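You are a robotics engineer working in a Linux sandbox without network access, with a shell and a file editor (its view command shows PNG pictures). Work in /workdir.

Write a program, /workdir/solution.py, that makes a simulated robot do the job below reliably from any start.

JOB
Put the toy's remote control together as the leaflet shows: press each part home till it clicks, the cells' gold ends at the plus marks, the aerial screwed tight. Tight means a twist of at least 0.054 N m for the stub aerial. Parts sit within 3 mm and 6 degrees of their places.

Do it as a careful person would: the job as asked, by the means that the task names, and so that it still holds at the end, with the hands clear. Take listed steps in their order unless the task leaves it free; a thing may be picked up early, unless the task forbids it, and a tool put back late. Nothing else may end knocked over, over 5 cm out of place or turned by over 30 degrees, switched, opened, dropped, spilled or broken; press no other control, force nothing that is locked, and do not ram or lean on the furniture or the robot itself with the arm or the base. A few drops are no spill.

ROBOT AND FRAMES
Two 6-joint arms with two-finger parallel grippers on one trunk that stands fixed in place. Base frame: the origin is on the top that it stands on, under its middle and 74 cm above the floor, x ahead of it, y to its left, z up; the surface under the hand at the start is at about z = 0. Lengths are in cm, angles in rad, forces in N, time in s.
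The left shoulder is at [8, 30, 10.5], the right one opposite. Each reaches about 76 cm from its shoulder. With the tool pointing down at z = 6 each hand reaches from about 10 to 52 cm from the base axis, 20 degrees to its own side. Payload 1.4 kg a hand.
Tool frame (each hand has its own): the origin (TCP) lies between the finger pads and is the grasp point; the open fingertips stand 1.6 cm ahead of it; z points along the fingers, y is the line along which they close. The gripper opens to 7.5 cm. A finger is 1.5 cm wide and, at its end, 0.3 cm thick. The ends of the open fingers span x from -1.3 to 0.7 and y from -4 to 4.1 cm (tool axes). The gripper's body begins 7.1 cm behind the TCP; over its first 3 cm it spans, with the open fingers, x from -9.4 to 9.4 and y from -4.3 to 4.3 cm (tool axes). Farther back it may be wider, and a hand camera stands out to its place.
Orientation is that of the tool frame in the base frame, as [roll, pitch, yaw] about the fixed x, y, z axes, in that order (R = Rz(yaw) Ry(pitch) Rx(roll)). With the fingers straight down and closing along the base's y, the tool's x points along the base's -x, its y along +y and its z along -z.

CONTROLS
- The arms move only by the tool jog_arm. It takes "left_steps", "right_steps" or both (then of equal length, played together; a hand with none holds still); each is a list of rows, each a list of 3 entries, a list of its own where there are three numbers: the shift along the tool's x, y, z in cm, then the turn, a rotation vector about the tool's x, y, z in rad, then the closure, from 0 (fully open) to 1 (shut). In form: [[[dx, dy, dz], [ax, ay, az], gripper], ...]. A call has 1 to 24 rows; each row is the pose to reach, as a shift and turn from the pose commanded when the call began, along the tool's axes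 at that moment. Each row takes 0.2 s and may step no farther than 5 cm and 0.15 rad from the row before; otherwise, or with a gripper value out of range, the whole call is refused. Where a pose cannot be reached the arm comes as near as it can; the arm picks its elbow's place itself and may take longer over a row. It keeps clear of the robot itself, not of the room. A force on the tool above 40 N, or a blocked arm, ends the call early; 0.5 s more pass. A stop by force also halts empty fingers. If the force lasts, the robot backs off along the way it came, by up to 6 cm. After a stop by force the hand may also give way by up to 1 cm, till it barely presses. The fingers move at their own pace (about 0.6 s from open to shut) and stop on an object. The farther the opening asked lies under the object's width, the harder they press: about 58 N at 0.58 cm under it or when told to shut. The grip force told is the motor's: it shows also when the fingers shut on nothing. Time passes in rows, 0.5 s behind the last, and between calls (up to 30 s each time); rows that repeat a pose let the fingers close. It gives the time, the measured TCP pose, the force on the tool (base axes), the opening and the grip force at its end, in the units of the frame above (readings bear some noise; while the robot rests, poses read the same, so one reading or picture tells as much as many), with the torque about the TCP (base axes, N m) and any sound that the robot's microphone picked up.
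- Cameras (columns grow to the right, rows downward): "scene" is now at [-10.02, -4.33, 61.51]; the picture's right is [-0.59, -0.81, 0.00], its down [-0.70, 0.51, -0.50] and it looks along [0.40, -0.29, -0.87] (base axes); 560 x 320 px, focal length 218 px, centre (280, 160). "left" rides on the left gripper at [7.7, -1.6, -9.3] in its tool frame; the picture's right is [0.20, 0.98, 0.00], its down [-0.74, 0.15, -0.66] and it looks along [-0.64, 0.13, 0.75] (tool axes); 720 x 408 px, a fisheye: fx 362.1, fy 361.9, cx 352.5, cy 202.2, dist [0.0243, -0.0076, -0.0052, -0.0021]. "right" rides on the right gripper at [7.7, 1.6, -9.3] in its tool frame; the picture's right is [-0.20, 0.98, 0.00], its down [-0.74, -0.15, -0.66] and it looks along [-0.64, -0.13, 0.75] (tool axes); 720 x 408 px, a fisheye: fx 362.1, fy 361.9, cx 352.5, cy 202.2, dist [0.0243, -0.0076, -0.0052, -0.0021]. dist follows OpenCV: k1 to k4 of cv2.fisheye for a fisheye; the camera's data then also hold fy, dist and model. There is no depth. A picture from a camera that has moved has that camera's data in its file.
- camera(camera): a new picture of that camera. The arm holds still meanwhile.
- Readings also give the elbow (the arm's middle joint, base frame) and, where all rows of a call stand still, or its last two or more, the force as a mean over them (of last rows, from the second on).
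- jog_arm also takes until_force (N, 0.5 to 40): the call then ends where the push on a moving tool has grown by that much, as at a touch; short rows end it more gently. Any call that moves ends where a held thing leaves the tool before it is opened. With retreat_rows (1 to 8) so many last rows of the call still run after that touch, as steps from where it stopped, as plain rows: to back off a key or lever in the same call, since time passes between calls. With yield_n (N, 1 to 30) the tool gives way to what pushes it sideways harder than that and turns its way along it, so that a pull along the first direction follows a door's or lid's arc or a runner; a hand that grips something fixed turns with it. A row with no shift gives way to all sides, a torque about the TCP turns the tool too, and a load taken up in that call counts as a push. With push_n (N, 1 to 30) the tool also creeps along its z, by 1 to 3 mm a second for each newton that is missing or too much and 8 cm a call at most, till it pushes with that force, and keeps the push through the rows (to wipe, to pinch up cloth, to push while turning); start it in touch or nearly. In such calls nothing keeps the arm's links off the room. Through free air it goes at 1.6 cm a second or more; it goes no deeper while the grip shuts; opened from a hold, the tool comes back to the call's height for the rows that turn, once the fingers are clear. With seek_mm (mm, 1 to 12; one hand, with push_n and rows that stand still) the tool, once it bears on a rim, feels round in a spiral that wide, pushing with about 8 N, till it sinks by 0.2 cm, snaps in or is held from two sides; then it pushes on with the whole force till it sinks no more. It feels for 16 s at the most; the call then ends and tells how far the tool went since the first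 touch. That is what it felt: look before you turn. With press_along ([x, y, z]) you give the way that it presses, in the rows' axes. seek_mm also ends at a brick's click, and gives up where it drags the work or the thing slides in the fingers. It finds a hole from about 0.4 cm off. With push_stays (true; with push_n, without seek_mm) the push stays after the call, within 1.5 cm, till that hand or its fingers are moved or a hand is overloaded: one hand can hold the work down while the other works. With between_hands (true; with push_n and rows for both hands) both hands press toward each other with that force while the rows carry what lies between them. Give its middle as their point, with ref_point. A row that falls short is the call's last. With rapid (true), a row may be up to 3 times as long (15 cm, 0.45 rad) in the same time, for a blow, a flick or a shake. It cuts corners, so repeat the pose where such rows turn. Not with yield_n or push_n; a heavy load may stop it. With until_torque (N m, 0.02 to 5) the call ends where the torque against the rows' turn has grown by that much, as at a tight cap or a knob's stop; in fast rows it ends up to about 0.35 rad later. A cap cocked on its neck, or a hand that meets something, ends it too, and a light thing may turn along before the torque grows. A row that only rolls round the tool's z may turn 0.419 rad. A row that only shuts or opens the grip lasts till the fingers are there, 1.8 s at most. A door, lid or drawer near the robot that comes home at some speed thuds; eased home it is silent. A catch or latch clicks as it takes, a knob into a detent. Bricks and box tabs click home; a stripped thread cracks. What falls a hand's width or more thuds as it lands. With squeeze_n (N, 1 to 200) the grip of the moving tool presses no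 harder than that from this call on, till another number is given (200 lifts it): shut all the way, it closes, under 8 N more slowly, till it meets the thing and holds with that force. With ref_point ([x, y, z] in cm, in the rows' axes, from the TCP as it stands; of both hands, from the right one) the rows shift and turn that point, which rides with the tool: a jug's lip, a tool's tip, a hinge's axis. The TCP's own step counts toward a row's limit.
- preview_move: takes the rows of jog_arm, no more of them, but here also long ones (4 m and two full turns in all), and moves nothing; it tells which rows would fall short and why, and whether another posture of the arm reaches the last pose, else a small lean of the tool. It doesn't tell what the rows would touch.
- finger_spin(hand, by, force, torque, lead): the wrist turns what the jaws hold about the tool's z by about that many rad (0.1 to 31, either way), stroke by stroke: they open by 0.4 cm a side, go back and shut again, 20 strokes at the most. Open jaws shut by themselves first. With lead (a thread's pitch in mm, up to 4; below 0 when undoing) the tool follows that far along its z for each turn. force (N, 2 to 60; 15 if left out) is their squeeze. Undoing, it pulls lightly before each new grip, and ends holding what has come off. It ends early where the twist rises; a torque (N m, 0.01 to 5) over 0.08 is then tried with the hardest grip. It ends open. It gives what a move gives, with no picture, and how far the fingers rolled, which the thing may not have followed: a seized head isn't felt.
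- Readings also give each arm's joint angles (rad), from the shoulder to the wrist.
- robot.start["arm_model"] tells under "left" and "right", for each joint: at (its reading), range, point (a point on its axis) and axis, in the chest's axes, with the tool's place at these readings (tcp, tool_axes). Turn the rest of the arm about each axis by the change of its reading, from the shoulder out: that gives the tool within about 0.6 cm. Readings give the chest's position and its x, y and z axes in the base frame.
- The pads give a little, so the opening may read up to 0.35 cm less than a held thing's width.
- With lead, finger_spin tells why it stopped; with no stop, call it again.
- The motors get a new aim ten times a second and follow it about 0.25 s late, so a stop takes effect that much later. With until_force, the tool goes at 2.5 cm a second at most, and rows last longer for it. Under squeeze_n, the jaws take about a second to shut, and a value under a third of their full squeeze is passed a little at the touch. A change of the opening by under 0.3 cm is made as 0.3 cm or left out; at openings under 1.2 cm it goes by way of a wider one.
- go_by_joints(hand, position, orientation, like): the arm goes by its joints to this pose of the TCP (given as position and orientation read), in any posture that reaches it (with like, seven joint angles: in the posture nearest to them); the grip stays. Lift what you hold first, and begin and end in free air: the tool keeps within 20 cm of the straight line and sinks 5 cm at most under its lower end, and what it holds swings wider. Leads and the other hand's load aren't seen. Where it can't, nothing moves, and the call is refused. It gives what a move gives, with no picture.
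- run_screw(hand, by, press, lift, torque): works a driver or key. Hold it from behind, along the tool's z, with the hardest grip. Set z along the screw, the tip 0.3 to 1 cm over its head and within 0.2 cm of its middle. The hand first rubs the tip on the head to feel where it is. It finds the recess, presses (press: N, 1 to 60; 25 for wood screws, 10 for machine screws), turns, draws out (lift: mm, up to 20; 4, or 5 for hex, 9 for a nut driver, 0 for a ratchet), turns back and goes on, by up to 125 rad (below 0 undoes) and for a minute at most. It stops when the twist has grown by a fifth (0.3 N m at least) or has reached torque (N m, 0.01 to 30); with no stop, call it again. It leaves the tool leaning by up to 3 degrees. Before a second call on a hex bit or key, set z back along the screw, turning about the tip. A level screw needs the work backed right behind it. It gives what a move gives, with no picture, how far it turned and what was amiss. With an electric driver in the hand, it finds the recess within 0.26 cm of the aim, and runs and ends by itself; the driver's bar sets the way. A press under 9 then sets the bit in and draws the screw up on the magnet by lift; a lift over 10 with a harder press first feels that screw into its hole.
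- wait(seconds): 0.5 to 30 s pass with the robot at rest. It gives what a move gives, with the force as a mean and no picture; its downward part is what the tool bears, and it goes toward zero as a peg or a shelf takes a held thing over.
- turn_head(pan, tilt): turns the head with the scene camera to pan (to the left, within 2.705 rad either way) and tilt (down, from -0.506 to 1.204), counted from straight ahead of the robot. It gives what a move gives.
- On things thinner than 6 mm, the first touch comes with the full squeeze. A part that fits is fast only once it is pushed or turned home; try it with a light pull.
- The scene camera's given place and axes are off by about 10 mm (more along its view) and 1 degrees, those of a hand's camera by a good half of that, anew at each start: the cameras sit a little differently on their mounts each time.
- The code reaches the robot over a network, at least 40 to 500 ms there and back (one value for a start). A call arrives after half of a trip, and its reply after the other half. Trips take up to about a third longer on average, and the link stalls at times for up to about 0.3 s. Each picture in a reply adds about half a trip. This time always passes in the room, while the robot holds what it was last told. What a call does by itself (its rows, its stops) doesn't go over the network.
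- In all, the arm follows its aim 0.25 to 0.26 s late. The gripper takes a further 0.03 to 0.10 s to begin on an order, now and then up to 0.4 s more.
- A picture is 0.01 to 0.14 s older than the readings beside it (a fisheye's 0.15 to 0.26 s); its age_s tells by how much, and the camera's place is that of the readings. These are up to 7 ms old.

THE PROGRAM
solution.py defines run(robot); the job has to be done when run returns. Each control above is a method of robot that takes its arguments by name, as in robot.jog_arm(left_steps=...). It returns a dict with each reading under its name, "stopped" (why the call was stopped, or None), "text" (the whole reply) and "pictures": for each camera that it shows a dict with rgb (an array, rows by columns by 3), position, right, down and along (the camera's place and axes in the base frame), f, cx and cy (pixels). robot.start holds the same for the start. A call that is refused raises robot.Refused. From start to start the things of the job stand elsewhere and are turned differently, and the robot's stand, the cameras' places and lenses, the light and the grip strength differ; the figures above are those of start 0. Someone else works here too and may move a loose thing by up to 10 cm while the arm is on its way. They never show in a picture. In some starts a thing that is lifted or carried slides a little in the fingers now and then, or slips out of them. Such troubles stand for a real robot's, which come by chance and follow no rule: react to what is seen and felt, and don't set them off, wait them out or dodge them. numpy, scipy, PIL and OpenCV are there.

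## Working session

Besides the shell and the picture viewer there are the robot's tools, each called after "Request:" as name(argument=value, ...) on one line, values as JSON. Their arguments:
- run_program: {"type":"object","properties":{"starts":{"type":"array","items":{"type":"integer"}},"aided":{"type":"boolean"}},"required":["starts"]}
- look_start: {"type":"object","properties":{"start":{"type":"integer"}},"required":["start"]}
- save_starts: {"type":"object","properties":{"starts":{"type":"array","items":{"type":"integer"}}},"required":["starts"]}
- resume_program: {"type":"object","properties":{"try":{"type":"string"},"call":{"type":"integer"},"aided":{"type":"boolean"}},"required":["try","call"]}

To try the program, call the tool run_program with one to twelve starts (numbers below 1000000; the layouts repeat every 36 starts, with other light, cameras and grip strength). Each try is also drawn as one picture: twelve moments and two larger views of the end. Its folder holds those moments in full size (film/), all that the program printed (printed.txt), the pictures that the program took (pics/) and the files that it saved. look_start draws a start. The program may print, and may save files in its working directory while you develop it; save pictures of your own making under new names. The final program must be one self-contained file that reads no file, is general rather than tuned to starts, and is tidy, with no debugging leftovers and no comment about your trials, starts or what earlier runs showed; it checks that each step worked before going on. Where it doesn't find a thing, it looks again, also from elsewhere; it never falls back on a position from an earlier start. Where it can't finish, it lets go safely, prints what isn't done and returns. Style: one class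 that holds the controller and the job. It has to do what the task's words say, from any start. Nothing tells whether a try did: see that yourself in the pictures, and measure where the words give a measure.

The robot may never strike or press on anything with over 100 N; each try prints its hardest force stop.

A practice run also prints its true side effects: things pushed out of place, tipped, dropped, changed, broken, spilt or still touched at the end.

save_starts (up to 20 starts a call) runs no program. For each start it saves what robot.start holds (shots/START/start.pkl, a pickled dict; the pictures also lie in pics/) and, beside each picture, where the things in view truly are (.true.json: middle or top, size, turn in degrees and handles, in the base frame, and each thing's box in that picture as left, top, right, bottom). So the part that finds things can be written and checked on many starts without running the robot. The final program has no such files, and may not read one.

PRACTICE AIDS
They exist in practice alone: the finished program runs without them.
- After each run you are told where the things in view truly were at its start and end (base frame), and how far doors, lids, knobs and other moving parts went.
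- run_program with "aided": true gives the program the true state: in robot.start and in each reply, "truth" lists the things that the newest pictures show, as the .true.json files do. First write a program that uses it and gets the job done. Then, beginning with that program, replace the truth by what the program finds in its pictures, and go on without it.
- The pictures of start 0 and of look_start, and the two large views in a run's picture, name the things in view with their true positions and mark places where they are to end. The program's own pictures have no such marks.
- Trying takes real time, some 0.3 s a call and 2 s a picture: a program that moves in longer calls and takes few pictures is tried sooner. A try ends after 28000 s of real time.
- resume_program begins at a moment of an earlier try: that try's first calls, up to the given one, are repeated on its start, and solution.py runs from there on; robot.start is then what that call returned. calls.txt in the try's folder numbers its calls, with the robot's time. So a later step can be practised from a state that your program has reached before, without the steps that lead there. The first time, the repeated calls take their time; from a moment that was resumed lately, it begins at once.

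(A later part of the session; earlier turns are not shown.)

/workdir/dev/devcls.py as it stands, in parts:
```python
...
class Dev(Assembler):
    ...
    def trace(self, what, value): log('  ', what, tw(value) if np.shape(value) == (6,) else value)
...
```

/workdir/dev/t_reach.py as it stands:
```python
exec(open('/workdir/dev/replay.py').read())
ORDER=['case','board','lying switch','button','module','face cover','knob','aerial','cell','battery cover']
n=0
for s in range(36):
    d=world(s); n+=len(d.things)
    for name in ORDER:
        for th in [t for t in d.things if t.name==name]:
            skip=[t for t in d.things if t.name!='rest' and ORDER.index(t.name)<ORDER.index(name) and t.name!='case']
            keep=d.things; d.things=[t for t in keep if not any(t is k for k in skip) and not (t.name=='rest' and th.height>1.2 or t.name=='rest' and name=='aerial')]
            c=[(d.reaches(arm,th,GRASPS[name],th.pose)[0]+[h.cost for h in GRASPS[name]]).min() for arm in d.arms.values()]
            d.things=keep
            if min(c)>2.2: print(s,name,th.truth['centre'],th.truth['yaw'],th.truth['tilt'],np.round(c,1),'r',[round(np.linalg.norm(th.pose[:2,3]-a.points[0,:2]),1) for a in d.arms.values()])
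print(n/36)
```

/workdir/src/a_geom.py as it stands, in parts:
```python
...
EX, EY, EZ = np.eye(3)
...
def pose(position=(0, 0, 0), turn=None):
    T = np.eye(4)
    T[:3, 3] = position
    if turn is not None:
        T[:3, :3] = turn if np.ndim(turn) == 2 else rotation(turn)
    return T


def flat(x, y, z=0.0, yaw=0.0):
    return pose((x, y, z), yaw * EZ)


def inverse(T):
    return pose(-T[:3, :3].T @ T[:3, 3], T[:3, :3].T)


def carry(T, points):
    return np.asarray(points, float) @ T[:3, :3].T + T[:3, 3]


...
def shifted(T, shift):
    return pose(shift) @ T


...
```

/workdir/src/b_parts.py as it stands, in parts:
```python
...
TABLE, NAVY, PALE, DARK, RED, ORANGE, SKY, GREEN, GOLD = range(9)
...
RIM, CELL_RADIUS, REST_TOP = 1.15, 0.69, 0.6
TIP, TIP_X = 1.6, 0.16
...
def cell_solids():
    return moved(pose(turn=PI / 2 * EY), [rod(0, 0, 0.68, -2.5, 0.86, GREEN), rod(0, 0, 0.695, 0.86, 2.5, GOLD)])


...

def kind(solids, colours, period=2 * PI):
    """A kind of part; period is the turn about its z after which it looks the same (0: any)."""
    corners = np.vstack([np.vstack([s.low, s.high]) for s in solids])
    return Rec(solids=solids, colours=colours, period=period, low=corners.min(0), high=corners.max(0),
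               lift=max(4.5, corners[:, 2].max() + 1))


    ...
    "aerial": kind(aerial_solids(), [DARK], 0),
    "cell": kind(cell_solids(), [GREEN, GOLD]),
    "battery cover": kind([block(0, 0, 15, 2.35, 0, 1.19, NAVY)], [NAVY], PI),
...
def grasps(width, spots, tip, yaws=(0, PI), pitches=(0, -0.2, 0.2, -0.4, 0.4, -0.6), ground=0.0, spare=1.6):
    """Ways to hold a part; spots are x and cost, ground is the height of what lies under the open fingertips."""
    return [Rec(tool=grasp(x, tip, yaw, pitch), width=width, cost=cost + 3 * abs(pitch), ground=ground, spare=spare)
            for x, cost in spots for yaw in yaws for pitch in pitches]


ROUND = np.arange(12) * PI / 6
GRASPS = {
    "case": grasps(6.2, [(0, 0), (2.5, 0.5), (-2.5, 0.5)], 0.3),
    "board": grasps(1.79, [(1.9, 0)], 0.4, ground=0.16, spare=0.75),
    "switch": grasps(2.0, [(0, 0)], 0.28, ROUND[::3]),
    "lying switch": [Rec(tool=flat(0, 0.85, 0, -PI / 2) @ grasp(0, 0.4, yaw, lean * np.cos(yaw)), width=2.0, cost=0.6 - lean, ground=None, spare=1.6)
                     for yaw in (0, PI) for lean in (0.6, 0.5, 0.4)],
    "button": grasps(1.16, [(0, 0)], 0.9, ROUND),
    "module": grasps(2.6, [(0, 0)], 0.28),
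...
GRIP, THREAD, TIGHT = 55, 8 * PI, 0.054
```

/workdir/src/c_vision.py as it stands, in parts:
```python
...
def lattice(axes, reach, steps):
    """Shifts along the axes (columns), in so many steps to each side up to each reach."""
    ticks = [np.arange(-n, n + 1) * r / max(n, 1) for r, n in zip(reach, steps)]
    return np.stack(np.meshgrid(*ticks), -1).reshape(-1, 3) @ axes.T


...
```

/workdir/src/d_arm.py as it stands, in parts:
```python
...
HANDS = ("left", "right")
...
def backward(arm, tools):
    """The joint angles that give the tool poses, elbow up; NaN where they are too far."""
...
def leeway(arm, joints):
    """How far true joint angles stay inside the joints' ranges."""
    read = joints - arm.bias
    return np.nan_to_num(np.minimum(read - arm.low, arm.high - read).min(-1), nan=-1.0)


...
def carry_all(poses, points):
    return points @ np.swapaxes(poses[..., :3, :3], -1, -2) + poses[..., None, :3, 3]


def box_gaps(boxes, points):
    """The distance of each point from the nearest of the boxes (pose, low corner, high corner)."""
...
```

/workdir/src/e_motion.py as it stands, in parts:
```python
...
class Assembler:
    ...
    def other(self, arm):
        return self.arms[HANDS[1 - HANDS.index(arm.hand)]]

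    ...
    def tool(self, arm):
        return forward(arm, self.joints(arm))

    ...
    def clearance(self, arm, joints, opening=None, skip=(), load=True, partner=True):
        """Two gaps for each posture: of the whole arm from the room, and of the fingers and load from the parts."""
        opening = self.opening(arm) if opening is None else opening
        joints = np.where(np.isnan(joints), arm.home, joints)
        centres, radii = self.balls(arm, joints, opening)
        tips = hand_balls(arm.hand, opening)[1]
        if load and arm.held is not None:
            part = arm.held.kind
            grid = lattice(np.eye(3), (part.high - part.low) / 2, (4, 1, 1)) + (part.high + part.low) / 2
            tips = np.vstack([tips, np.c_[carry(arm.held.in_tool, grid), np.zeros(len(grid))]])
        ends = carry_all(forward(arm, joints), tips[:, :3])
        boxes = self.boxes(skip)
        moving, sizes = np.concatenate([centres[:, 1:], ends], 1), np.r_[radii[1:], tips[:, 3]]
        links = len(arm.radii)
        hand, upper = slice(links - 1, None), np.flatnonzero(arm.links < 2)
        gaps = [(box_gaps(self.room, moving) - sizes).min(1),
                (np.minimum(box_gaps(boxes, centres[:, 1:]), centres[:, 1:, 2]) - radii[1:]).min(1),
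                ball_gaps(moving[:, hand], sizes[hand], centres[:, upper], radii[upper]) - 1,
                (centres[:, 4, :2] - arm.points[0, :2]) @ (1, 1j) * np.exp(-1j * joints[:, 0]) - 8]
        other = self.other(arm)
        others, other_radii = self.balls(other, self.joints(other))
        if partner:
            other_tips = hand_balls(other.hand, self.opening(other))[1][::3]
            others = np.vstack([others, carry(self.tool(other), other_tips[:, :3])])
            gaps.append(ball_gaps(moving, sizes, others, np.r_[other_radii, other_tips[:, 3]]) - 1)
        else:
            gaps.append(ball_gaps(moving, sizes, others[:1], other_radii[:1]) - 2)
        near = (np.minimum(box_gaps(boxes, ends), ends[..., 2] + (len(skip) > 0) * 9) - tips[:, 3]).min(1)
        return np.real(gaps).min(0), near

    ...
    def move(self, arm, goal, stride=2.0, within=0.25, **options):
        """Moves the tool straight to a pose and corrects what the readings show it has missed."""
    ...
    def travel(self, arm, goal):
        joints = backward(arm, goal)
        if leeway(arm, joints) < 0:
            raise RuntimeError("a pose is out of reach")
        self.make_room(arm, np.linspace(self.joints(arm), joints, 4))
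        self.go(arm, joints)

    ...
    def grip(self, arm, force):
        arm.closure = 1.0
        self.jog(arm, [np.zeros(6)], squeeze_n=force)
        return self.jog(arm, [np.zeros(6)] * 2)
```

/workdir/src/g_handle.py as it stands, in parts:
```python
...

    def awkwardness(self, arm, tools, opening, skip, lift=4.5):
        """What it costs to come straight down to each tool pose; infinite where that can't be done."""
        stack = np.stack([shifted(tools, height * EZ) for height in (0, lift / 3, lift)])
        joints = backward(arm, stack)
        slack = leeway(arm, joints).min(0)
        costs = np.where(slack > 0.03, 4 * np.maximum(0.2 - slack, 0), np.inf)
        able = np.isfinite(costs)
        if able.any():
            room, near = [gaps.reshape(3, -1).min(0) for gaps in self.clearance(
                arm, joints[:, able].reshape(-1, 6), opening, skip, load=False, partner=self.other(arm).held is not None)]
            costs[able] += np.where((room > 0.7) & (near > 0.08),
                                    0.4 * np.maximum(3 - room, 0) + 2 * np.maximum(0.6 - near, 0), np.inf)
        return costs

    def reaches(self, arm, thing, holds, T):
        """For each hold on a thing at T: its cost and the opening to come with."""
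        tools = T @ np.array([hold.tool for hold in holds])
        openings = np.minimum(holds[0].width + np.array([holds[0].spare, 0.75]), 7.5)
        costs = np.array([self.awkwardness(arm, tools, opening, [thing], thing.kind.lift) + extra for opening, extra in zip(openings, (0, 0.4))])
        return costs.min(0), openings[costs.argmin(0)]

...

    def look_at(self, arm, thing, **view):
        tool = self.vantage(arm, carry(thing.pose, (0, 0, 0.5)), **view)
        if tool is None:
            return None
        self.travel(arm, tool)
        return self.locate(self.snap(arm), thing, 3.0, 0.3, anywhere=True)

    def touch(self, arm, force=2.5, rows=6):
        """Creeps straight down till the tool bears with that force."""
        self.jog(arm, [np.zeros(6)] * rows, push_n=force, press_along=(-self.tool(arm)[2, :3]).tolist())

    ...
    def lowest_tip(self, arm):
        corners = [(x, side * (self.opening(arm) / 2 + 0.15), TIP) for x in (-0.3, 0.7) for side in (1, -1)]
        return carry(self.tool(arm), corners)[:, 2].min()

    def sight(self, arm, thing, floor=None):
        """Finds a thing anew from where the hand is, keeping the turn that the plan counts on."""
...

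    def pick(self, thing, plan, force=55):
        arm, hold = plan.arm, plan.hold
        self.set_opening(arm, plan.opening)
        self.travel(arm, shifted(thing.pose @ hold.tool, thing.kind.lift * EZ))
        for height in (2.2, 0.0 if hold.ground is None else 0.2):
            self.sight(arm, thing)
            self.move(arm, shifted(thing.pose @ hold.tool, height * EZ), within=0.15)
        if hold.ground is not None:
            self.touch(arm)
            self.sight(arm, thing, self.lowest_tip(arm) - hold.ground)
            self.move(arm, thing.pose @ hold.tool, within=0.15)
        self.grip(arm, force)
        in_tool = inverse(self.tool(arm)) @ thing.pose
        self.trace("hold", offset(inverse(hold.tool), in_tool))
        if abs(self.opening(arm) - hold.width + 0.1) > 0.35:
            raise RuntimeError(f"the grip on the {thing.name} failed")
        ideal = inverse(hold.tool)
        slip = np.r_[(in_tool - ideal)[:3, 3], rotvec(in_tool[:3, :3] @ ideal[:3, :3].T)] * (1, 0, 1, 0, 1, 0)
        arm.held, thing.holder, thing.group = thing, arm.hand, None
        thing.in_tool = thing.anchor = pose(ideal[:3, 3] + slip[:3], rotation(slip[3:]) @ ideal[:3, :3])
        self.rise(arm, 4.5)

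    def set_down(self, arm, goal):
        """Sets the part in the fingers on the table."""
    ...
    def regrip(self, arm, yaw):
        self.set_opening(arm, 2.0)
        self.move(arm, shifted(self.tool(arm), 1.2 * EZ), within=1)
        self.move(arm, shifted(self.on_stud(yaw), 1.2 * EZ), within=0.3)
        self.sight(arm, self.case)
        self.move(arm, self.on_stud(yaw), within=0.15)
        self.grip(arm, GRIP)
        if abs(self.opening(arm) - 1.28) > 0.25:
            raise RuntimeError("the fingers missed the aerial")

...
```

```bash
cd /workdir && export OMP_NUM_THREADS=1 && git mv 2>/dev/null; mv src/g_handle.py src/h_handle.py && python - <<'E'
p='src/h_handle.py'; s=open(p).read()
a=s.index('    def awkwardness'); b=s.index('    def look_at')
s=s[:a]+s[b:]
s=s.replace('''        self.travel(arm, shifted(thing.pose @ hold.tool, thing.kind.lift * EZ))
        for height in (2.2, 0.0 if hold.ground is None else 0.2):
            self.sight(arm, thing)
            self.move(arm, shifted(thing.pose @ hold.tool, height * EZ), within=0.15)
        if hold.ground is not None:
            self.touch(arm)
            self.sight(arm, thing, self.lowest_tip(arm) - hold.ground)
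            self.move(arm, thing.pose @ hold.tool, within=0.15)
''','''        self.travel(arm, shifted(thing.pose @ plan.approach, thing.kind.lift * EZ))
        for height in (2.2, 0.2 if hold.feels else 0.0):
            self.sight(arm, thing)
            self.move(arm, shifted(thing.pose @ plan.approach, height * EZ), within=0.15)
        if hold.feels:
            self.touch(arm)
            self.sight(arm, thing, self.lowest_tip(arm) - hold.ground)
            self.move(arm, thing.pose @ plan.approach, within=0.15)
''').replace('def pick(self, thing, plan, force=55):','def pick(self, thing, plan):').replace('self.grip(arm, force)','self.grip(arm, GRIP)')
open(p,'w').write(s)
open('src/g_plan.py','w').write('''
    # ------------------------------------------------------------ planning

    def awkwardness(self, arm, tools, opening, skip, lift=4.5):
        """What it costs to come straight down to each tool pose; infinite where that can't be done."""
        stack = np.stack([shifted(tools, height * EZ) for height in (0, lift / 3, lift)])
        joints = backward(arm, stack)
        slack = leeway(arm, joints).min(0)
        costs = np.where(slack > 0.03, 4 * np.maximum(0.2 - slack, 0), np.inf)
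        able = np.isfinite(costs)
        if able.any():
            room, near = [gaps.reshape(3, -1).min(0) for gaps in self.clearance(
                arm, joints[:, able].reshape(-1, 6), opening, skip, load=False, partner=False)]
            costs[able] += np.where((room > 0.7) & (near > 0.08),
                                    0.4 * np.maximum(3 - room, 0) + 2 * np.maximum(0.6 - near, 0), np.inf)
        return costs

    def pick_options(self, thing):
        """For each arm and hold: the cost of taking a thing where it lies, the opening and the tool's pose on it."""
        holds = GRASPS[thing.name]
        wide, narrow = np.minimum(holds[0].width + np.array([holds[0].spare, 0.75]), 7.5)
        skip = [thing] + [t for t in self.things if t.name == "rest"]
        costs, openings, approaches = [], [], []
        for opening, slant, extra in ((wide, 0, 0), (narrow, 0, 0.4), (narrow, 0.7, 2), (narrow, -0.7, 2)):
            tools = np.array([slanted(hold, slant, opening) for hold in holds])
            costs.append([self.awkwardness(arm, thing.pose @ tools, opening, skip, thing.kind.lift) + extra
                          for arm in self.arms.values()])
            openings.append(opening)
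            approaches.append(tools)
        best = np.argmin(costs, 0)
        return Rec(costs=np.min(costs, 0) + [hold.cost for hold in holds], openings=np.array(openings)[best],
                   approaches=np.array(approaches)[best, np.arange(len(holds))])

    def place_costs(self, thing, goals, skip=(), suits=None):
        """For each goal, arm and hold: the cost of setting a thing there; suits rates the tool poses for an arm."""
        holds = GRASPS[thing.name]
        tools = (np.asarray(goals)[:, None] @ np.array([hold.tool for hold in holds])).reshape(-1, 4, 4)
        costs = []
        for arm in self.arms.values():
            extra = suits(arm, tools) if suits else np.zeros(len(tools))
            able = np.isfinite(extra)
            extra[able] += self.awkwardness(arm, tools[able], holds[0].width + 0.6, [thing, *skip])
            costs.append(extra.reshape(len(goals), -1))
        return np.stack(costs, 1)

    def plan(self, thing, picks, places):
        """The cheapest way to take a thing straight to one of the goals that the costs of places are for."""
        totals = picks.costs + places
        goal, arm, hold = np.unravel_index(totals.argmin(), totals.shape)
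        return Rec(arm=self.arms[HANDS[arm]], hold=GRASPS[thing.name][hold], goal=goal, cost=totals.min(),
                   opening=picks.openings[arm, hold], approach=picks.approaches[arm, hold])

    def free_spots(self, thing, near=(24, 0), margin=2.5):
        """Spots on the bare table, the best first, each as the poses in which the thing has room there."""
        grid = lattice(np.eye(3), (14, 44, 0), (7, 22, 0)) + (26, 0, 0)
        poses = np.array([[flat(x, y, thing.kind.stand, yaw) for yaw in ROUND] for x, y, _ in grid])
        body = lattice(np.eye(3), (thing.kind.high - thing.kind.low) / 2, (4, 1, 0)) + (thing.kind.high + thing.kind.low) / 2
        points = carry_all(poses, body) * (1, 1, 0)
        boxes = [(T, (*low[:2], -9), (*high[:2], 9)) for T, low, high in self.boxes([thing]) + self.room]
        gaps = box_gaps(boxes, points).min(-1)
        costs = np.linalg.norm(grid[:, :2] - near, axis=1) + 2 * np.maximum(margin + 3 - gaps.max(1), 0)
        return [poses[k][gaps[k] > margin] for k in np.argsort(costs) if gaps[k].max() > margin]

    def relay(self, thing, picks, onward):
        """The best plan for setting a thing down where a hand can take it on; onward are the costs from there."""
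        plans, tried = [], []
        for poses in self.free_spots(thing):
            if len(tried) == 14 or plans and plans[0].cost < 0.4 * len(tried) + 2 + picks.costs.min():
                break
            if all(np.linalg.norm(poses[0][:2, 3] - spot) > 5 for spot in tried):
                tried.append(poses[0][:2, 3])
                there = self.place_costs(thing, poses)
                further = (there + onward + [hold.cost for hold in GRASPS[thing.name]]).min((1, 2))
                plan = self.plan(thing, picks, there + np.minimum(further, 20)[:, None, None])
                plan.spot = poses[plan.goal]
                plans = sorted(plans + [plan], key=lambda p: p.cost)
        if not plans or not np.isfinite(plans[0].cost):
            raise RuntimeError(f"no hand can take the {thing.name}")
        return plans[0]

    def fetch(self, thing, goals, skip=(), suits=None, extra=0.0):
        """Takes a thing so that it can be brought to one of the goals, by way of the table if need be."""
        places = self.place_costs(thing, goals, skip, suits) + np.reshape(extra, (-1, 1, 1))
        if not np.isfinite(places.min()):
            raise RuntimeError(f"no hand reaches the place for the {thing.name}")
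        for patience in (2.5, 5, 50, 50):
            picks = self.pick_options(thing)
            plan = self.plan(thing, picks, places)
            self.trace("plan", (thing.name, plan.arm.hand, plan.cost, places.min()))
            if plan.cost < places.min() + patience:
                self.pick(thing, plan)
                return plan
            plan = self.relay(thing, picks, places.min(0))
            self.trace("relay", (plan.arm.hand, plan.cost, plan.spot[:2, 3]))
            self.pick(thing, plan)
            self.set_down(plan.arm, plan.spot)
            self.find(thing)
        raise RuntimeError(f"the {thing.name} can't be taken to its place")
''')
p='src/b_parts.py'; s=open(p).read()
s=s.replace('''def kind(solids, colours, period=2 * PI):
    """A kind of part; period is the turn about its z after which it looks the same (0: any)."""''','''def kind(solids, colours, period=2 * PI, stand=0.0):
    """A kind of part; period is the turn about its z after which it looks the same (0: any), stand its z on the table."""''')
s=s.replace('period=period, low','period=period, stand=stand, low').replace('kind(cell_solids(), [GREEN, GOLD])','kind(cell_solids(), [GREEN, GOLD], stand=CELL_RADIUS)')
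s=s.replace("cost=cost + 3 * abs(pitch), ground=ground, spare=spare)","cost=cost + 3 * abs(pitch), ground=ground, spare=spare, feels=True)")
s=s.replace('''ROUND = np.arange(12)''','''def slanted(hold, slant, opening):
    """A hold leant sideways, so that one fingertip stands that much higher than the other."""
    tips = pose(carry(hold.tool, (0.05, 0, TIP)))
    lift = max(0, hold.ground + 0.05 + 0.6 * abs(slant) - tips[2, 3])
    return shifted(tips @ pose(turn=slant / opening * np.cross(EZ, hold.tool[:3, 1])) @ inverse(tips) @ hold.tool, lift * EZ)


ROUND = np.arange(12)''')
s=s.replace('''width=2.0, cost=0.6 - lean, ground=None, spare=1.6)
                     for yaw in (0, PI) for lean in (0.6, 0.5, 0.4)],''','''width=2.0,
                         cost=abs(lean - 0.6) / 2, ground=0.0, spare=1.6, feels=False)
                     for yaw in (0, PI) for lean in (0.6, 0.5, 0.4, 0.2, 0, -0.2, -0.4, -0.6)],''')
open(p,'w').write(s)
p='src/e_motion.py'; s=open(p).read()
s=s.replace("radii[upper]) - 1,","radii[upper]) - 0.4,").replace("np.exp(-1j * joints[:, 0]) - 8]","np.exp(-1j * joints[:, 0]) - 6]")
open(p,'w').write(s)
p='dev/t_reach.py'; s=open(p).read()
s=s.replace("c=[(d.reaches(arm,th,GRASPS[name],th.pose)[0]+[h.cost for h in GRASPS[name]]).min() for arm in d.arms.values()]","c=d.pick_options(th).costs.min(1)").replace("round(np.linalg.norm(th.pose[:2,3]-a.points[0,:2]),1)","round(float(np.linalg.norm(th.pose[:2,3]-a.points[0,:2])),1)")
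open(p,'w').write(s)
E
python dev/t_reach.py
```

```text
8 cell [13.5, 24.4, 0.7] -153.0 0 [inf inf] r [9.4, 54.9]
11 cell [14.7, 24.4, 0.7] 160.0 0 [3.4 inf] r [10.3, 55.1]
12 lying switch [11.9, -19.2, 1.0] 55.0 90 [inf inf] r [49.5, 12.3]
14 cell [11.7, 21.7, 0.7] -105.0 0 [inf inf] r [10.1, 52.0]
15 battery cover [42.6, -15.0, 0.6] -98.0 0 [3.8 2.4] r [58.0, 39.6]
18 cell [46.7, -3.3, 0.7] 102.0 0 [3.1 2.5] r [52.6, 48.7]
25 cell [16.2, 31.4, 0.7] -97.0 0 [2.8 inf] r [10.3, 62.2]
27 module [13.5, -20.3, 0.5] 125.0 0 [4.6 2.8] r [50.9, 12.3]
27 cell [10.5, 17.9, 0.7] 33.0 0 [inf inf] r [12.9, 48.1]
28 module [13.8, -22.4, 0.5] -106.0 0 [inf 4.1] r [53.0, 10.9]
13.194444444444445
```

```bash
cd /workdir && ls && wc -l src/*.py dev/*.py && cat mk.sh && cat src/a_geom.py src/b_parts.py
```

```text
dev
mk.sh
pics
runs
shots
solution.py
src
start0
   217 src/a_geom.py
   176 src/b_parts.py
   195 src/c_vision.py
   174 src/d_arm.py
   209 src/e_motion.py
   182 src/f_look.py
    98 src/g_plan.py
   227 src/h_handle.py
    35 dev/an1.py
   105 dev/base.py
    31 dev/col0.py
    24 dev/data1.py
   100 dev/devcls.py
    34 dev/fing0.py
    51 dev/fing1.py
    84 dev/fit0.py
    29 dev/fkerr.py
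    54 dev/kin.py
    24 dev/lay.py
     7 dev/leaf.py
    29 dev/lib.py
    95 dev/m_all.py
    24 dev/m_case.py
     6 dev/m_case2.py
    14 dev/m_ref.py
    92 dev/mock.py
    14 dev/mont.py
    10 dev/pick.py
    16 dev/plot.py
    18 dev/r_aer.py
    15 dev/r_cell.py
    29 dev/refit.py
    38 dev/replay.py
    15 dev/show.py
    24 dev/sweep.py
    16 dev/t_fing.py
    12 dev/t_ik.py
    13 dev/t_reach.py
    11 dev/top.py
    28 dev/x1.py
    50 dev/x10.py
    16 dev/x11.py
    42 dev/x2.py
    23 dev/x3.py
    26 dev/x4.py
    29 dev/x5.py
    22 dev/x6.py
    61 dev/x7.py
    39 dev/x8.py
    22 dev/x8lib.py
    50 dev/x9.py
    32 dev/xlib.py
  2987 total
#!/bin/sh
cd /workdir; cat src/[a-y]_*.py dev/devcls.py "$1" > solution.py; shift
[ -n "$1" ] && python -c "import base64,zlib,sys;print('\nSTATE =',[base64.b64encode(zlib.compress(open(f,'rb').read())) for f in sys.argv[1:]])" "$@" >> solution.py
python -c "import ast;ast.parse(open('solution.py').read())"
"""Assembles the toy's remote control with two arms and their cameras.

Lengths are in cm and angles in rad. Poses are 4 x 4 matrices. Every part has a
solid model whose edges are fitted to the hand cameras' pictures; the part in the
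fingers is steered to its seat by what one picture shows of both.
"""
from types import SimpleNamespace as Rec

import cv2
import numpy as np
from scipy.ndimage import distance_transform_edt
from scipy.optimize import least_squares
from scipy.sparse.csgraph import dijkstra
from scipy.spatial import ConvexHull
from scipy.spatial.transform import Rotation

PI = np.pi
EX, EY, EZ = np.eye(3)
DOWN = np.diag([-1.0, 1.0, -1.0])


# ---------------------------------------------------------------- rigid motions

def unit(v):
    v = np.asarray(v, float)
    return v / (np.linalg.norm(v, axis=-1, keepdims=True) + 1e-12)


def wrap(angle, period=2 * PI):
    return (angle + period / 2) % period - period / 2


def rotation(vector):
    return cv2.Rodrigues(np.asarray(vector, float))[0]


def rotvec(matrix):
    return Rotation.from_matrix(matrix).as_rotvec()


def pose(position=(0, 0, 0), turn=None):
    T = np.eye(4)
    T[:3, 3] = position
    if turn is not None:
        T[:3, :3] = turn if np.ndim(turn) == 2 else rotation(turn)
    return T


def flat(x, y, z=0.0, yaw=0.0):
    return pose((x, y, z), yaw * EZ)


def inverse(T):
    return pose(-T[:3, :3].T @ T[:3, 3], T[:3, :3].T)


def carry(T, points):
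    return np.asarray(points, float) @ T[:3, :3].T + T[:3, 3]


def nudge(T, twist):
    """T shifted and turned along its own axes."""
    return T @ pose(twist[:3], twist[3:])


def offset(A, B):
    """The twist that nudges A onto B."""
    D = inverse(A) @ B
    return np.r_[D[:3, 3], rotvec(D[:3, :3])]


def yaw_of(T):
    return np.arctan2(T[1, 0], T[0, 0])


def shifted(T, shift):
    return pose(shift) @ T


def outline(T, half):
    """The corners of a rectangle about T, seen from above."""
    corners = np.array([[1, 1, 0], [-1, 1, 0], [-1, -1, 0], [1, -1, 0]]) * [half[0], half[1], 0]
    return carry(T, corners)[:, :2]


# ---------------------------------------------------------------- solid models

def loft(low, high, tag, curved=False):
    """The convex solid between two polygons that have as many corners."""
    low, high = np.asarray(low, float), np.asarray(high, float)
    corners = np.vstack([low, high])
    centre = corners.mean(0)
    low_next, high_next = np.roll(low, -1, 0), np.roll(high, -1, 0)
    caps = [np.cross(ring, np.roll(ring, -1, 0)).sum(0) for ring in (low, high)]
    normals = unit(np.vstack([np.cross(high_next - low, high - low_next)] + caps))
    anchors = np.vstack([(low + high + low_next + high_next) / 4, low.mean(0), high.mean(0)])
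    normals *= np.sign(((anchors - centre) * normals).sum(1))[:, None]
    return Rec(low=low, high=high, low_next=low_next, high_next=high_next, tag=tag, curved=curved,
               normals=normals, reach=(normals * anchors).sum(1), centre=centre,
               radius=np.linalg.norm(corners - centre, axis=1).max())


def prism(polygon, z0, z1, tag):
    return loft([(x, y, z0) for x, y in polygon], [(x, y, z1) for x, y in polygon], tag)


def block(x, y, length, width, z0, z1, tag):
    return prism(outline(flat(x, y), (length / 2, width / 2)), z0, z1, tag)


def rod(x, y, radius, z0, z1, tag, top=None):
    count = 32 if radius > 0.4 else 14
    angles = np.arange(count) * 2 * PI / count
    ring = np.c_[np.cos(angles), np.sin(angles), np.zeros(count)] * (1 + (PI / count) ** 2 / 3)
    return loft(ring * radius + (x, y, z0), ring * (top or radius) + (x, y, z1), tag, True)


def moved(T, solids):
    return [loft(carry(T, s.low), carry(T, s.high), s.tag, s.curved) for s in solids]


def cast(scene, rays):
    """Depth, surface tag, normal and body number at the first hit of each camera ray."""
    depth = np.full(len(rays), np.inf)
    tags = np.full(len(rays), TABLE)
    normals = np.zeros((len(rays), 3))
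    bodies = np.full(len(rays), -1)
    for number, (solids, T) in enumerate(scene):
        eye = inverse(T)[:3, 3]
        local = rays @ T[:3, :3]
        for s in solids:
            towards = s.centre - eye
            near = np.flatnonzero(local @ towards > np.sqrt(max(towards @ towards - s.radius ** 2, 0)))
            if not len(near):
                continue
            slope = local[near] @ s.normals.T
            t = (s.reach - s.normals @ eye) / np.where(slope == 0, 1e-12, slope)
            entering = np.where(slope < 0, t, -np.inf)
            t_in = entering.max(1)
            hit = (t_in < np.where(slope >= 0, t, np.inf).min(1)) & (t_in > 0) & (t_in < depth[near] - 1e-4)
            near = near[hit]
            depth[near], tags[near], bodies[near] = t_in[hit], s.tag, number
            normals[near] = s.normals[entering[hit].argmax(1)] @ T[:3, :3].T
    return depth, tags, normals, bodies


def edge_points(solids, eye, spacing):
    """Points, with their directions, on the edges of the solids that face the eye."""
    starts, ends = [], []
    for s in solids:
        front = s.normals @ eye > s.reach
        side, before = front[:-2], np.roll(front[:-2], 1)
        upright = side ^ before if s.curved else side | before
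        for a, b, keep in ((s.low, s.low_next, side | front[-2]), (s.high, s.high_next, side | front[-1]),
                           (s.low, s.high, upright)):
            starts.append(a[keep])
            ends.append(b[keep])
    starts, spans = np.vstack(starts), np.vstack(ends) - np.vstack(starts)
    lengths = np.linalg.norm(spans, axis=1)
    total = np.r_[0, np.cumsum(lengths)]
    along = np.arange(spacing / 2, total[-1], spacing)
    edge = np.searchsorted(total, along, side="right") - 1
    share = (along - total[edge]) / lengths[edge]
    return starts[edge] + share[:, None] * spans[edge], unit(spans[edge])


# ---------------------------------------------------------------- cameras

def project(lens, points):
    """Pixels of points given in the camera's frame."""
    radius = np.hypot(points[..., 0], points[..., 1]) + 1e-12
    if lens.dist is None:
        scale = 1 / np.maximum(points[..., 2], 1e-3)
    else:
        angle = np.arctan2(radius, points[..., 2])
        scale = angle * np.polyval(np.r_[lens.dist[::-1], 1], np.minimum(angle, 1.25) ** 2) / radius
    return points[..., :2] * scale[..., None] * lens.focal + lens.centre


def rays_of(lens, pixels):
    xy = (np.asarray(pixels, float) - lens.centre) / lens.focal
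    if lens.dist is None:
        return unit(np.concatenate([xy, np.ones_like(xy[..., :1])], -1))
    radius = np.linalg.norm(xy, axis=-1, keepdims=True)
    angle = radius
    for _ in range(6):
        angle = radius / np.polyval(np.r_[lens.dist[::-1], 1], np.minimum(angle, 1.25) ** 2)
    return np.concatenate([unit(xy) * np.sin(angle), np.cos(angle)], -1)


def on_plane(lens, camera, pixels, height=0.0):
    """Where the rays through the pixels meet a level plane."""
    rays = rays_of(lens, pixels) @ camera[:3, :3].T
    return camera[:3, 3] + rays * ((height - camera[2, 3]) / np.minimum(rays[..., 2:], -1e-3))


def in_frame(lens, pixels, margin=2):
    return ((pixels >= margin) & (pixels <= lens.size - 1 - margin)).all(-1)


def lens_of(picture):
    dist = np.array(picture["dist"], float) if picture.get("dist") is not None else None
    return Rec(focal=np.array([picture["f"], picture.get("fy") or picture["f"]], float), dist=dist,
               centre=np.array([picture["cx"], picture["cy"]], float), size=np.array(picture["rgb"].shape[1::-1]))


def camera_of(picture):
    axes = np.array([picture["right"], picture["down"], picture["along"]], float).T
    return pose(picture["position"], Rotation.from_matrix(axes).as_matrix())


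def sample(image, pixels):
    pixels = np.asarray(pixels, np.float32)
    grid = pixels.reshape(-1, pixels.shape[-2], 2)
    found = cv2.remap(image, grid, None, cv2.INTER_LINEAR, borderMode=cv2.BORDER_REPLICATE)
    return found.reshape(pixels.shape[:-1] + image.shape[2:])



# ---------------------------------------------------------------- the parts

TABLE, NAVY, PALE, DARK, RED, ORANGE, SKY, GREEN, GOLD = range(9)

# Each colour against the table's: brightness, red over green, blue over green (as logs), spread of the hue.
TONES = [(TABLE, 0.05, 0.0, 0.0, 0.05), (TABLE, -0.3, 0.0, 0.0, 0.05), (TABLE, -0.65, -0.03, -0.02, 0.05),
         (NAVY, -0.6, 0.1, 0.54, 0.1), (NAVY, -1.0, -0.02, 0.48, 0.11), (NAVY, -1.55, -0.03, 0.62, 0.15),
         (PALE, 0.4, 0.33, 0.12, 0.07), (PALE, 0.0, 0.29, 0.1, 0.07), (PALE, -0.3, 0.26, 0.08, 0.06),
         (DARK, -0.85, 0.3, 0.13, 0.08), (DARK, -1.3, 0.17, 0.07, 0.1), (DARK, -1.9, 0.3, 0.0, 0.16),
         (RED, -0.55, 1.45, 0.0, 0.2), (RED, -0.9, 1.2, 0.02, 0.18),
         (ORANGE, -0.2, 0.96, -0.59, 0.15), (ORANGE, -0.8, 0.79, -0.46, 0.15), (ORANGE, -1.3, 0.8, -0.4, 0.15),
         (SKY, -0.13, -0.45, 0.49, 0.14), (SKY, -0.7, -0.6, 0.42, 0.14),
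         (GREEN, -0.62, -0.6, -0.33, 0.1), (GREEN, -1.1, -0.62, -0.32, 0.1),
         (GREEN, -0.62, -0.27, -0.17, 0.07), (GREEN, -1.0, -0.33, -0.2, 0.07),
         (GOLD, -0.25, 0.47, -0.9, 0.2), (GOLD, -0.7, 0.25, -0.8, 0.2), (GOLD, 0.2, 0.45, -0.5, 0.12)]

BOARD_ROW, CELL_ROW, STUD = 1.15, -1.905, 6.86
RIM, CELL_RADIUS, REST_TOP = 1.15, 0.69, 0.6
TIP, TIP_X = 1.6, 0.16
LYING = pose((0, 1.35, 1.0), PI / 2 * EX)


def disc(x, y, radius, z, tag=DARK):
    return rod(x, y, radius, z, z + 0.005, tag)


def case_solids():
    solids = [block(0, 0, 14.9, 6.1, 0, 0.25, NAVY), block(0, -0.74, 14, 0.24, 0, RIM, NAVY),
              rod(0, BOARD_ROW, 0.29, 0.25, 1.17, NAVY), rod(STUD, BOARD_ROW, 0.19, RIM, 3.38, PALE),
              rod(-STUD, BOARD_ROW, 0.2, RIM, 1.62, NAVY)]
    for side in (1, -1):
        solids += [block(side * 6.865, 0, 1.27, 6.2, 0, RIM, NAVY), block(0, side * 2.982, 12.46, 0.236, 0, RIM, NAVY),
                   rod(side * 5.62, BOARD_ROW, 0.4, 0.25, 1.17, NAVY), rod(side * 5.62, BOARD_ROW, 0.18, 1.17, 1.7, NAVY),
                   rod(side * STUD, CELL_ROW, 0.2, RIM, 1.62, NAVY),
                   block(side * 2.81, CELL_ROW, 3.04, 1.24, 0.25, 0.26, PALE)]
        for x in (1.0, 4.62):
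            solids.append(block(side * x, CELL_ROW, 0.42, 2.0, 0.25, 0.63, NAVY))
            solids += [block(side * x, CELL_ROW + y, 0.42, 0.25, 0.25, RIM, NAVY) for y in (0.875, -0.875)]
    for x in (-5.61, 0, 5.61):
        tab = block(x, CELL_ROW, 0.54, 1.0, 0.25, 1.58, NAVY)
        solids += [tab, loft(tab.high, block(x, CELL_ROW, 0.08, 1.0, 0, 1.74, PALE).high, PALE)]
    return solids


def mark_solids(x, way):
    """The plus and minus marks of the cell bay at x, the plus towards way."""
    return [block(x + way, CELL_ROW, 0.8, 0.18, 0.25, 0.27, RED), block(x + way, CELL_ROW, 0.18, 0.8, 0.25, 0.27, RED),
            block(x - way, CELL_ROW, 0.6, 0.18, 0.25, 0.27, DARK)]


def board_solids():
    """The sides of the can and of the pins mirror the board, so only their tops show pale."""
    solids = [block(0, 0, 12.2, 2.9, 0, 0.16, GREEN), block(1.9, 0, 1.62, 1.79, 0.16, 1.07, GREEN),
              block(1.9, 0, 1.62, 1.79, 1.07, 1.08, PALE), rod(0, 0, 0.2, 0.16, 0.63, DARK)]
    for side in (1, -1):
        pins = [(-1.9, side * 0.7)] + [(side * 4.1 + x, y) for x in (0.5, -0.5) for y in (0.5, -0.5)]
        solids += [disc(side * 5.6, 0, 0.19, 0.16)] + [disc(x, y, 0.125, 0.7, PALE) for x, y in pins]
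    return solids


def switch_solids():
    return [block(0, 0, 2, 2, 0, 0.9, PALE), rod(0, 0, 0.51, 0.9, 1.21, DARK, 0.23), rod(0, 0, 0.2, 1.21, 2.66, PALE)]


def face_solids():
    solids = [block(0, 0, 15, 3.8, 0, 1.44, ORANGE), disc(6.83, 0, 0.27, 1.44)]
    solids += [disc(x, 0, 0.62, 1.44) for x in (-4.1, 0, 4.1)]
    for side in (1, -1):
        arrow = side * np.array([(1.51, 0), (1.02, 0.26), (1.02, -0.26)])
        solids += [prism(arrow + (4.1, 0), 1.44, 1.445, DARK), prism(arrow[:, ::-1] - (4.1, 0), 1.44, 1.445, DARK)]
    return solids


def aerial_solids():
    return [rod(0, 0, 0.666, 0, 1.34, DARK), rod(0, 0, 0.666, 1.34, 1.89, DARK, 0.35), rod(0, 0, 0.317, 1.89, 6.48, DARK, 0.228),
            rod(0, 0, 0.224, 6.48, 6.58, RED, 0.324), rod(0, 0, 0.324, 6.58, 6.95, RED), rod(0, 0, 0.324, 6.95, 7.2, RED, 0.18)]


def cell_solids():
    return moved(pose(turn=PI / 2 * EY), [rod(0, 0, 0.68, -2.5, 0.86, GREEN), rod(0, 0, 0.695, 0.86, 2.5, GOLD)])


def finger_solids(opening):
    """Both fingers in the tool's frame; each ring is z, the far x, the inner y and the outer y."""
    rings = [(1.44, -0.4, -0.02, 0.275), (-1.21, -2.87, 0.08, 0.74), (-6.16, -6.7, 0.39, 2.8)]
    solids = []
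    for side in (1, -1):
        loops = [[(x, side * (opening / 2 + y), z) for x, y in ((0.72, inner), (0.72, outer), (far, outer), (far, inner))]
                 for z, far, inner, outer in rings]
        solids += [loft(a, b, DARK) for a, b in zip(loops, loops[1:])]
    return solids


def kind(solids, colours, period=2 * PI, stand=0.0):
    """A kind of part; period is the turn about its z after which it looks the same (0: any), stand its z on the table."""
    corners = np.vstack([np.vstack([s.low, s.high]) for s in solids])
    return Rec(solids=solids, colours=colours, period=period, stand=stand, low=corners.min(0), high=corners.max(0),
               lift=max(4.5, corners[:, 2].max() + 1))


KINDS = {
    "case": kind(case_solids(), [NAVY, ORANGE]),
    "rest": kind([block(0, 0, 16, 12.4, REST_TOP - 0.02, REST_TOP, PALE)], [PALE], PI),
    "board": kind(board_solids(), [GREEN]),
    "switch": kind(switch_solids(), [PALE], PI / 2),
    "lying switch": kind(moved(LYING, switch_solids()), [PALE]),
    "button": kind([rod(0, 0, 0.815, 0, 0.54, RED), rod(0, 0, 0.58, 0.54, 1.58, RED),
                    rod(0, 0, 0.58, 1.58, 1.8, RED, 0.46)], [RED], 0),
    "module": kind([block(0, 0, 1.3, 2.6, 0, 0.87, SKY)], [SKY], PI),
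    "face cover": kind(face_solids(), [ORANGE]),
    "knob": kind([rod(0, 0, 0.75, 0, 0.97, DARK), rod(0, 0, 0.75, 0.97, 1.17, DARK, 0.61)], [DARK], 0),
    "aerial": kind(aerial_solids(), [DARK], 0),
    "cell": kind(cell_solids(), [GREEN, GOLD], stand=CELL_RADIUS),
    "battery cover": kind([block(0, 0, 15, 2.35, 0, 1.19, NAVY)], [NAVY], PI),
}


def new_thing(name, height=0.0):
    """A thing on the table: pose in the base frame, in_tool while a hand holds it, seated once it is in the case."""
    return Rec(name=name, kind=KINDS[name], height=height, pose=None, seen=False, group=None, perched=False,
               holder=None, in_tool=None, anchor=None, seated=None, marks=[], box_top=np.array([7.5, 3.1, 1.75]))


def grasp(x, tip, yaw, pitch=0.0):
    """The tool in a part's frame, with its fingertips at that x and height; at yaw 0 it closes along the part's y."""
    turn = rotation(yaw * EZ) @ rotation(pitch * EY) @ DOWN
    return pose((x, 0, tip + 0.45 * abs(np.sin(pitch))), turn) @ pose((-0.05, 0, -TIP))


def grasps(width, spots, tip, yaws=(0, PI), pitches=(0, -0.2, 0.2, -0.4, 0.4, -0.6), ground=0.0, spare=1.6):
    """Ways to hold a part; spots are x and cost, ground is the height of what lies under the open fingertips."""
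    return [Rec(tool=grasp(x, tip, yaw, pitch), width=width, cost=cost + 3 * abs(pitch), ground=ground, spare=spare, feels=True)
            for x, cost in spots for yaw in yaws for pitch in pitches]


def slanted(hold, slant, opening):
    """A hold leant sideways, so that one fingertip stands that much higher than the other."""
    tips = pose(carry(hold.tool, (0.05, 0, TIP)))
    lift = max(0, hold.ground + 0.05 + 0.6 * abs(slant) - tips[2, 3])
    return shifted(tips @ pose(turn=slant / opening * np.cross(EZ, hold.tool[:3, 1])) @ inverse(tips) @ hold.tool, lift * EZ)


ROUND = np.arange(12) * PI / 6
GRASPS = {
    "case": grasps(6.2, [(0, 0), (2.5, 0.5), (-2.5, 0.5)], 0.3),
    "board": grasps(1.79, [(1.9, 0)], 0.4, ground=0.16, spare=0.75),
    "switch": grasps(2.0, [(0, 0)], 0.28, ROUND[::3]),
    "lying switch": [Rec(tool=flat(0, 0.85, 0, -PI / 2) @ grasp(0, 0.4, yaw, lean * np.cos(yaw)), width=2.0,
                         cost=abs(lean - 0.6) / 2, ground=0.0, spare=1.6, feels=False)
                     for yaw in (0, PI) for lean in (0.6, 0.5, 0.4, 0.2, 0, -0.2, -0.4, -0.6)],
    "button": grasps(1.16, [(0, 0)], 0.9, ROUND),
    "module": grasps(2.6, [(0, 0)], 0.28),
    "face cover": grasps(3.8, [(0, 0)], 0.7),
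    "knob": grasps(1.5, [(0, 0)], 0.3, ROUND),
    "aerial": grasps(1.36, [(0, 0)], 0.5, ROUND, (0,)),
    "cell": grasps(1.38, [(0, 0)], -0.2, ground=-CELL_RADIUS),
    "battery cover": grasps(2.35, [(-3, 0)], 0.75, (0,)) + grasps(2.35, [(3, 0)], 0.75, (PI,)),
}


def place(name, x, y, z, rim, entered, free=False, clicks=True):
    """A part's place in the case. Off its place it comes to rest rim above it; below entered it is on its pins."""
    return Rec(name=name, pose=flat(x, y, z), rim=rim, entered=entered, free=free, clicks=clicks)


PLACES = [place("board", 0, BOARD_ROW, 1.2, 0.57, 0.35),
          place("switch", 4.1, BOARD_ROW, 1.36, 0.54, 0.33), place("switch", -4.1, BOARD_ROW, 1.36, 0.54, 0.33),
          place("button", 0, BOARD_ROW, 1.36, 0.5, 0.25, clicks=False), place("module", -1.9, BOARD_ROW, 1.36, 0.54, 0.33),
          place("face cover", 0, 1.18, 1.2, 2.2, 0.35),
          place("knob", 4.1, BOARD_ROW, 3.26, 0.8, 0.45, True), place("knob", -4.1, BOARD_ROW, 3.26, 0.8, 0.45, True),
          place("aerial", STUD, BOARD_ROW, 3.0, 0.4, 0.2, True, clicks=False)]
TAPS = 6
PUSHES = (12, 17, 22, 27, 31)
GRIP, THREAD, TIGHT = 55, 8 * PI, 0.054
```

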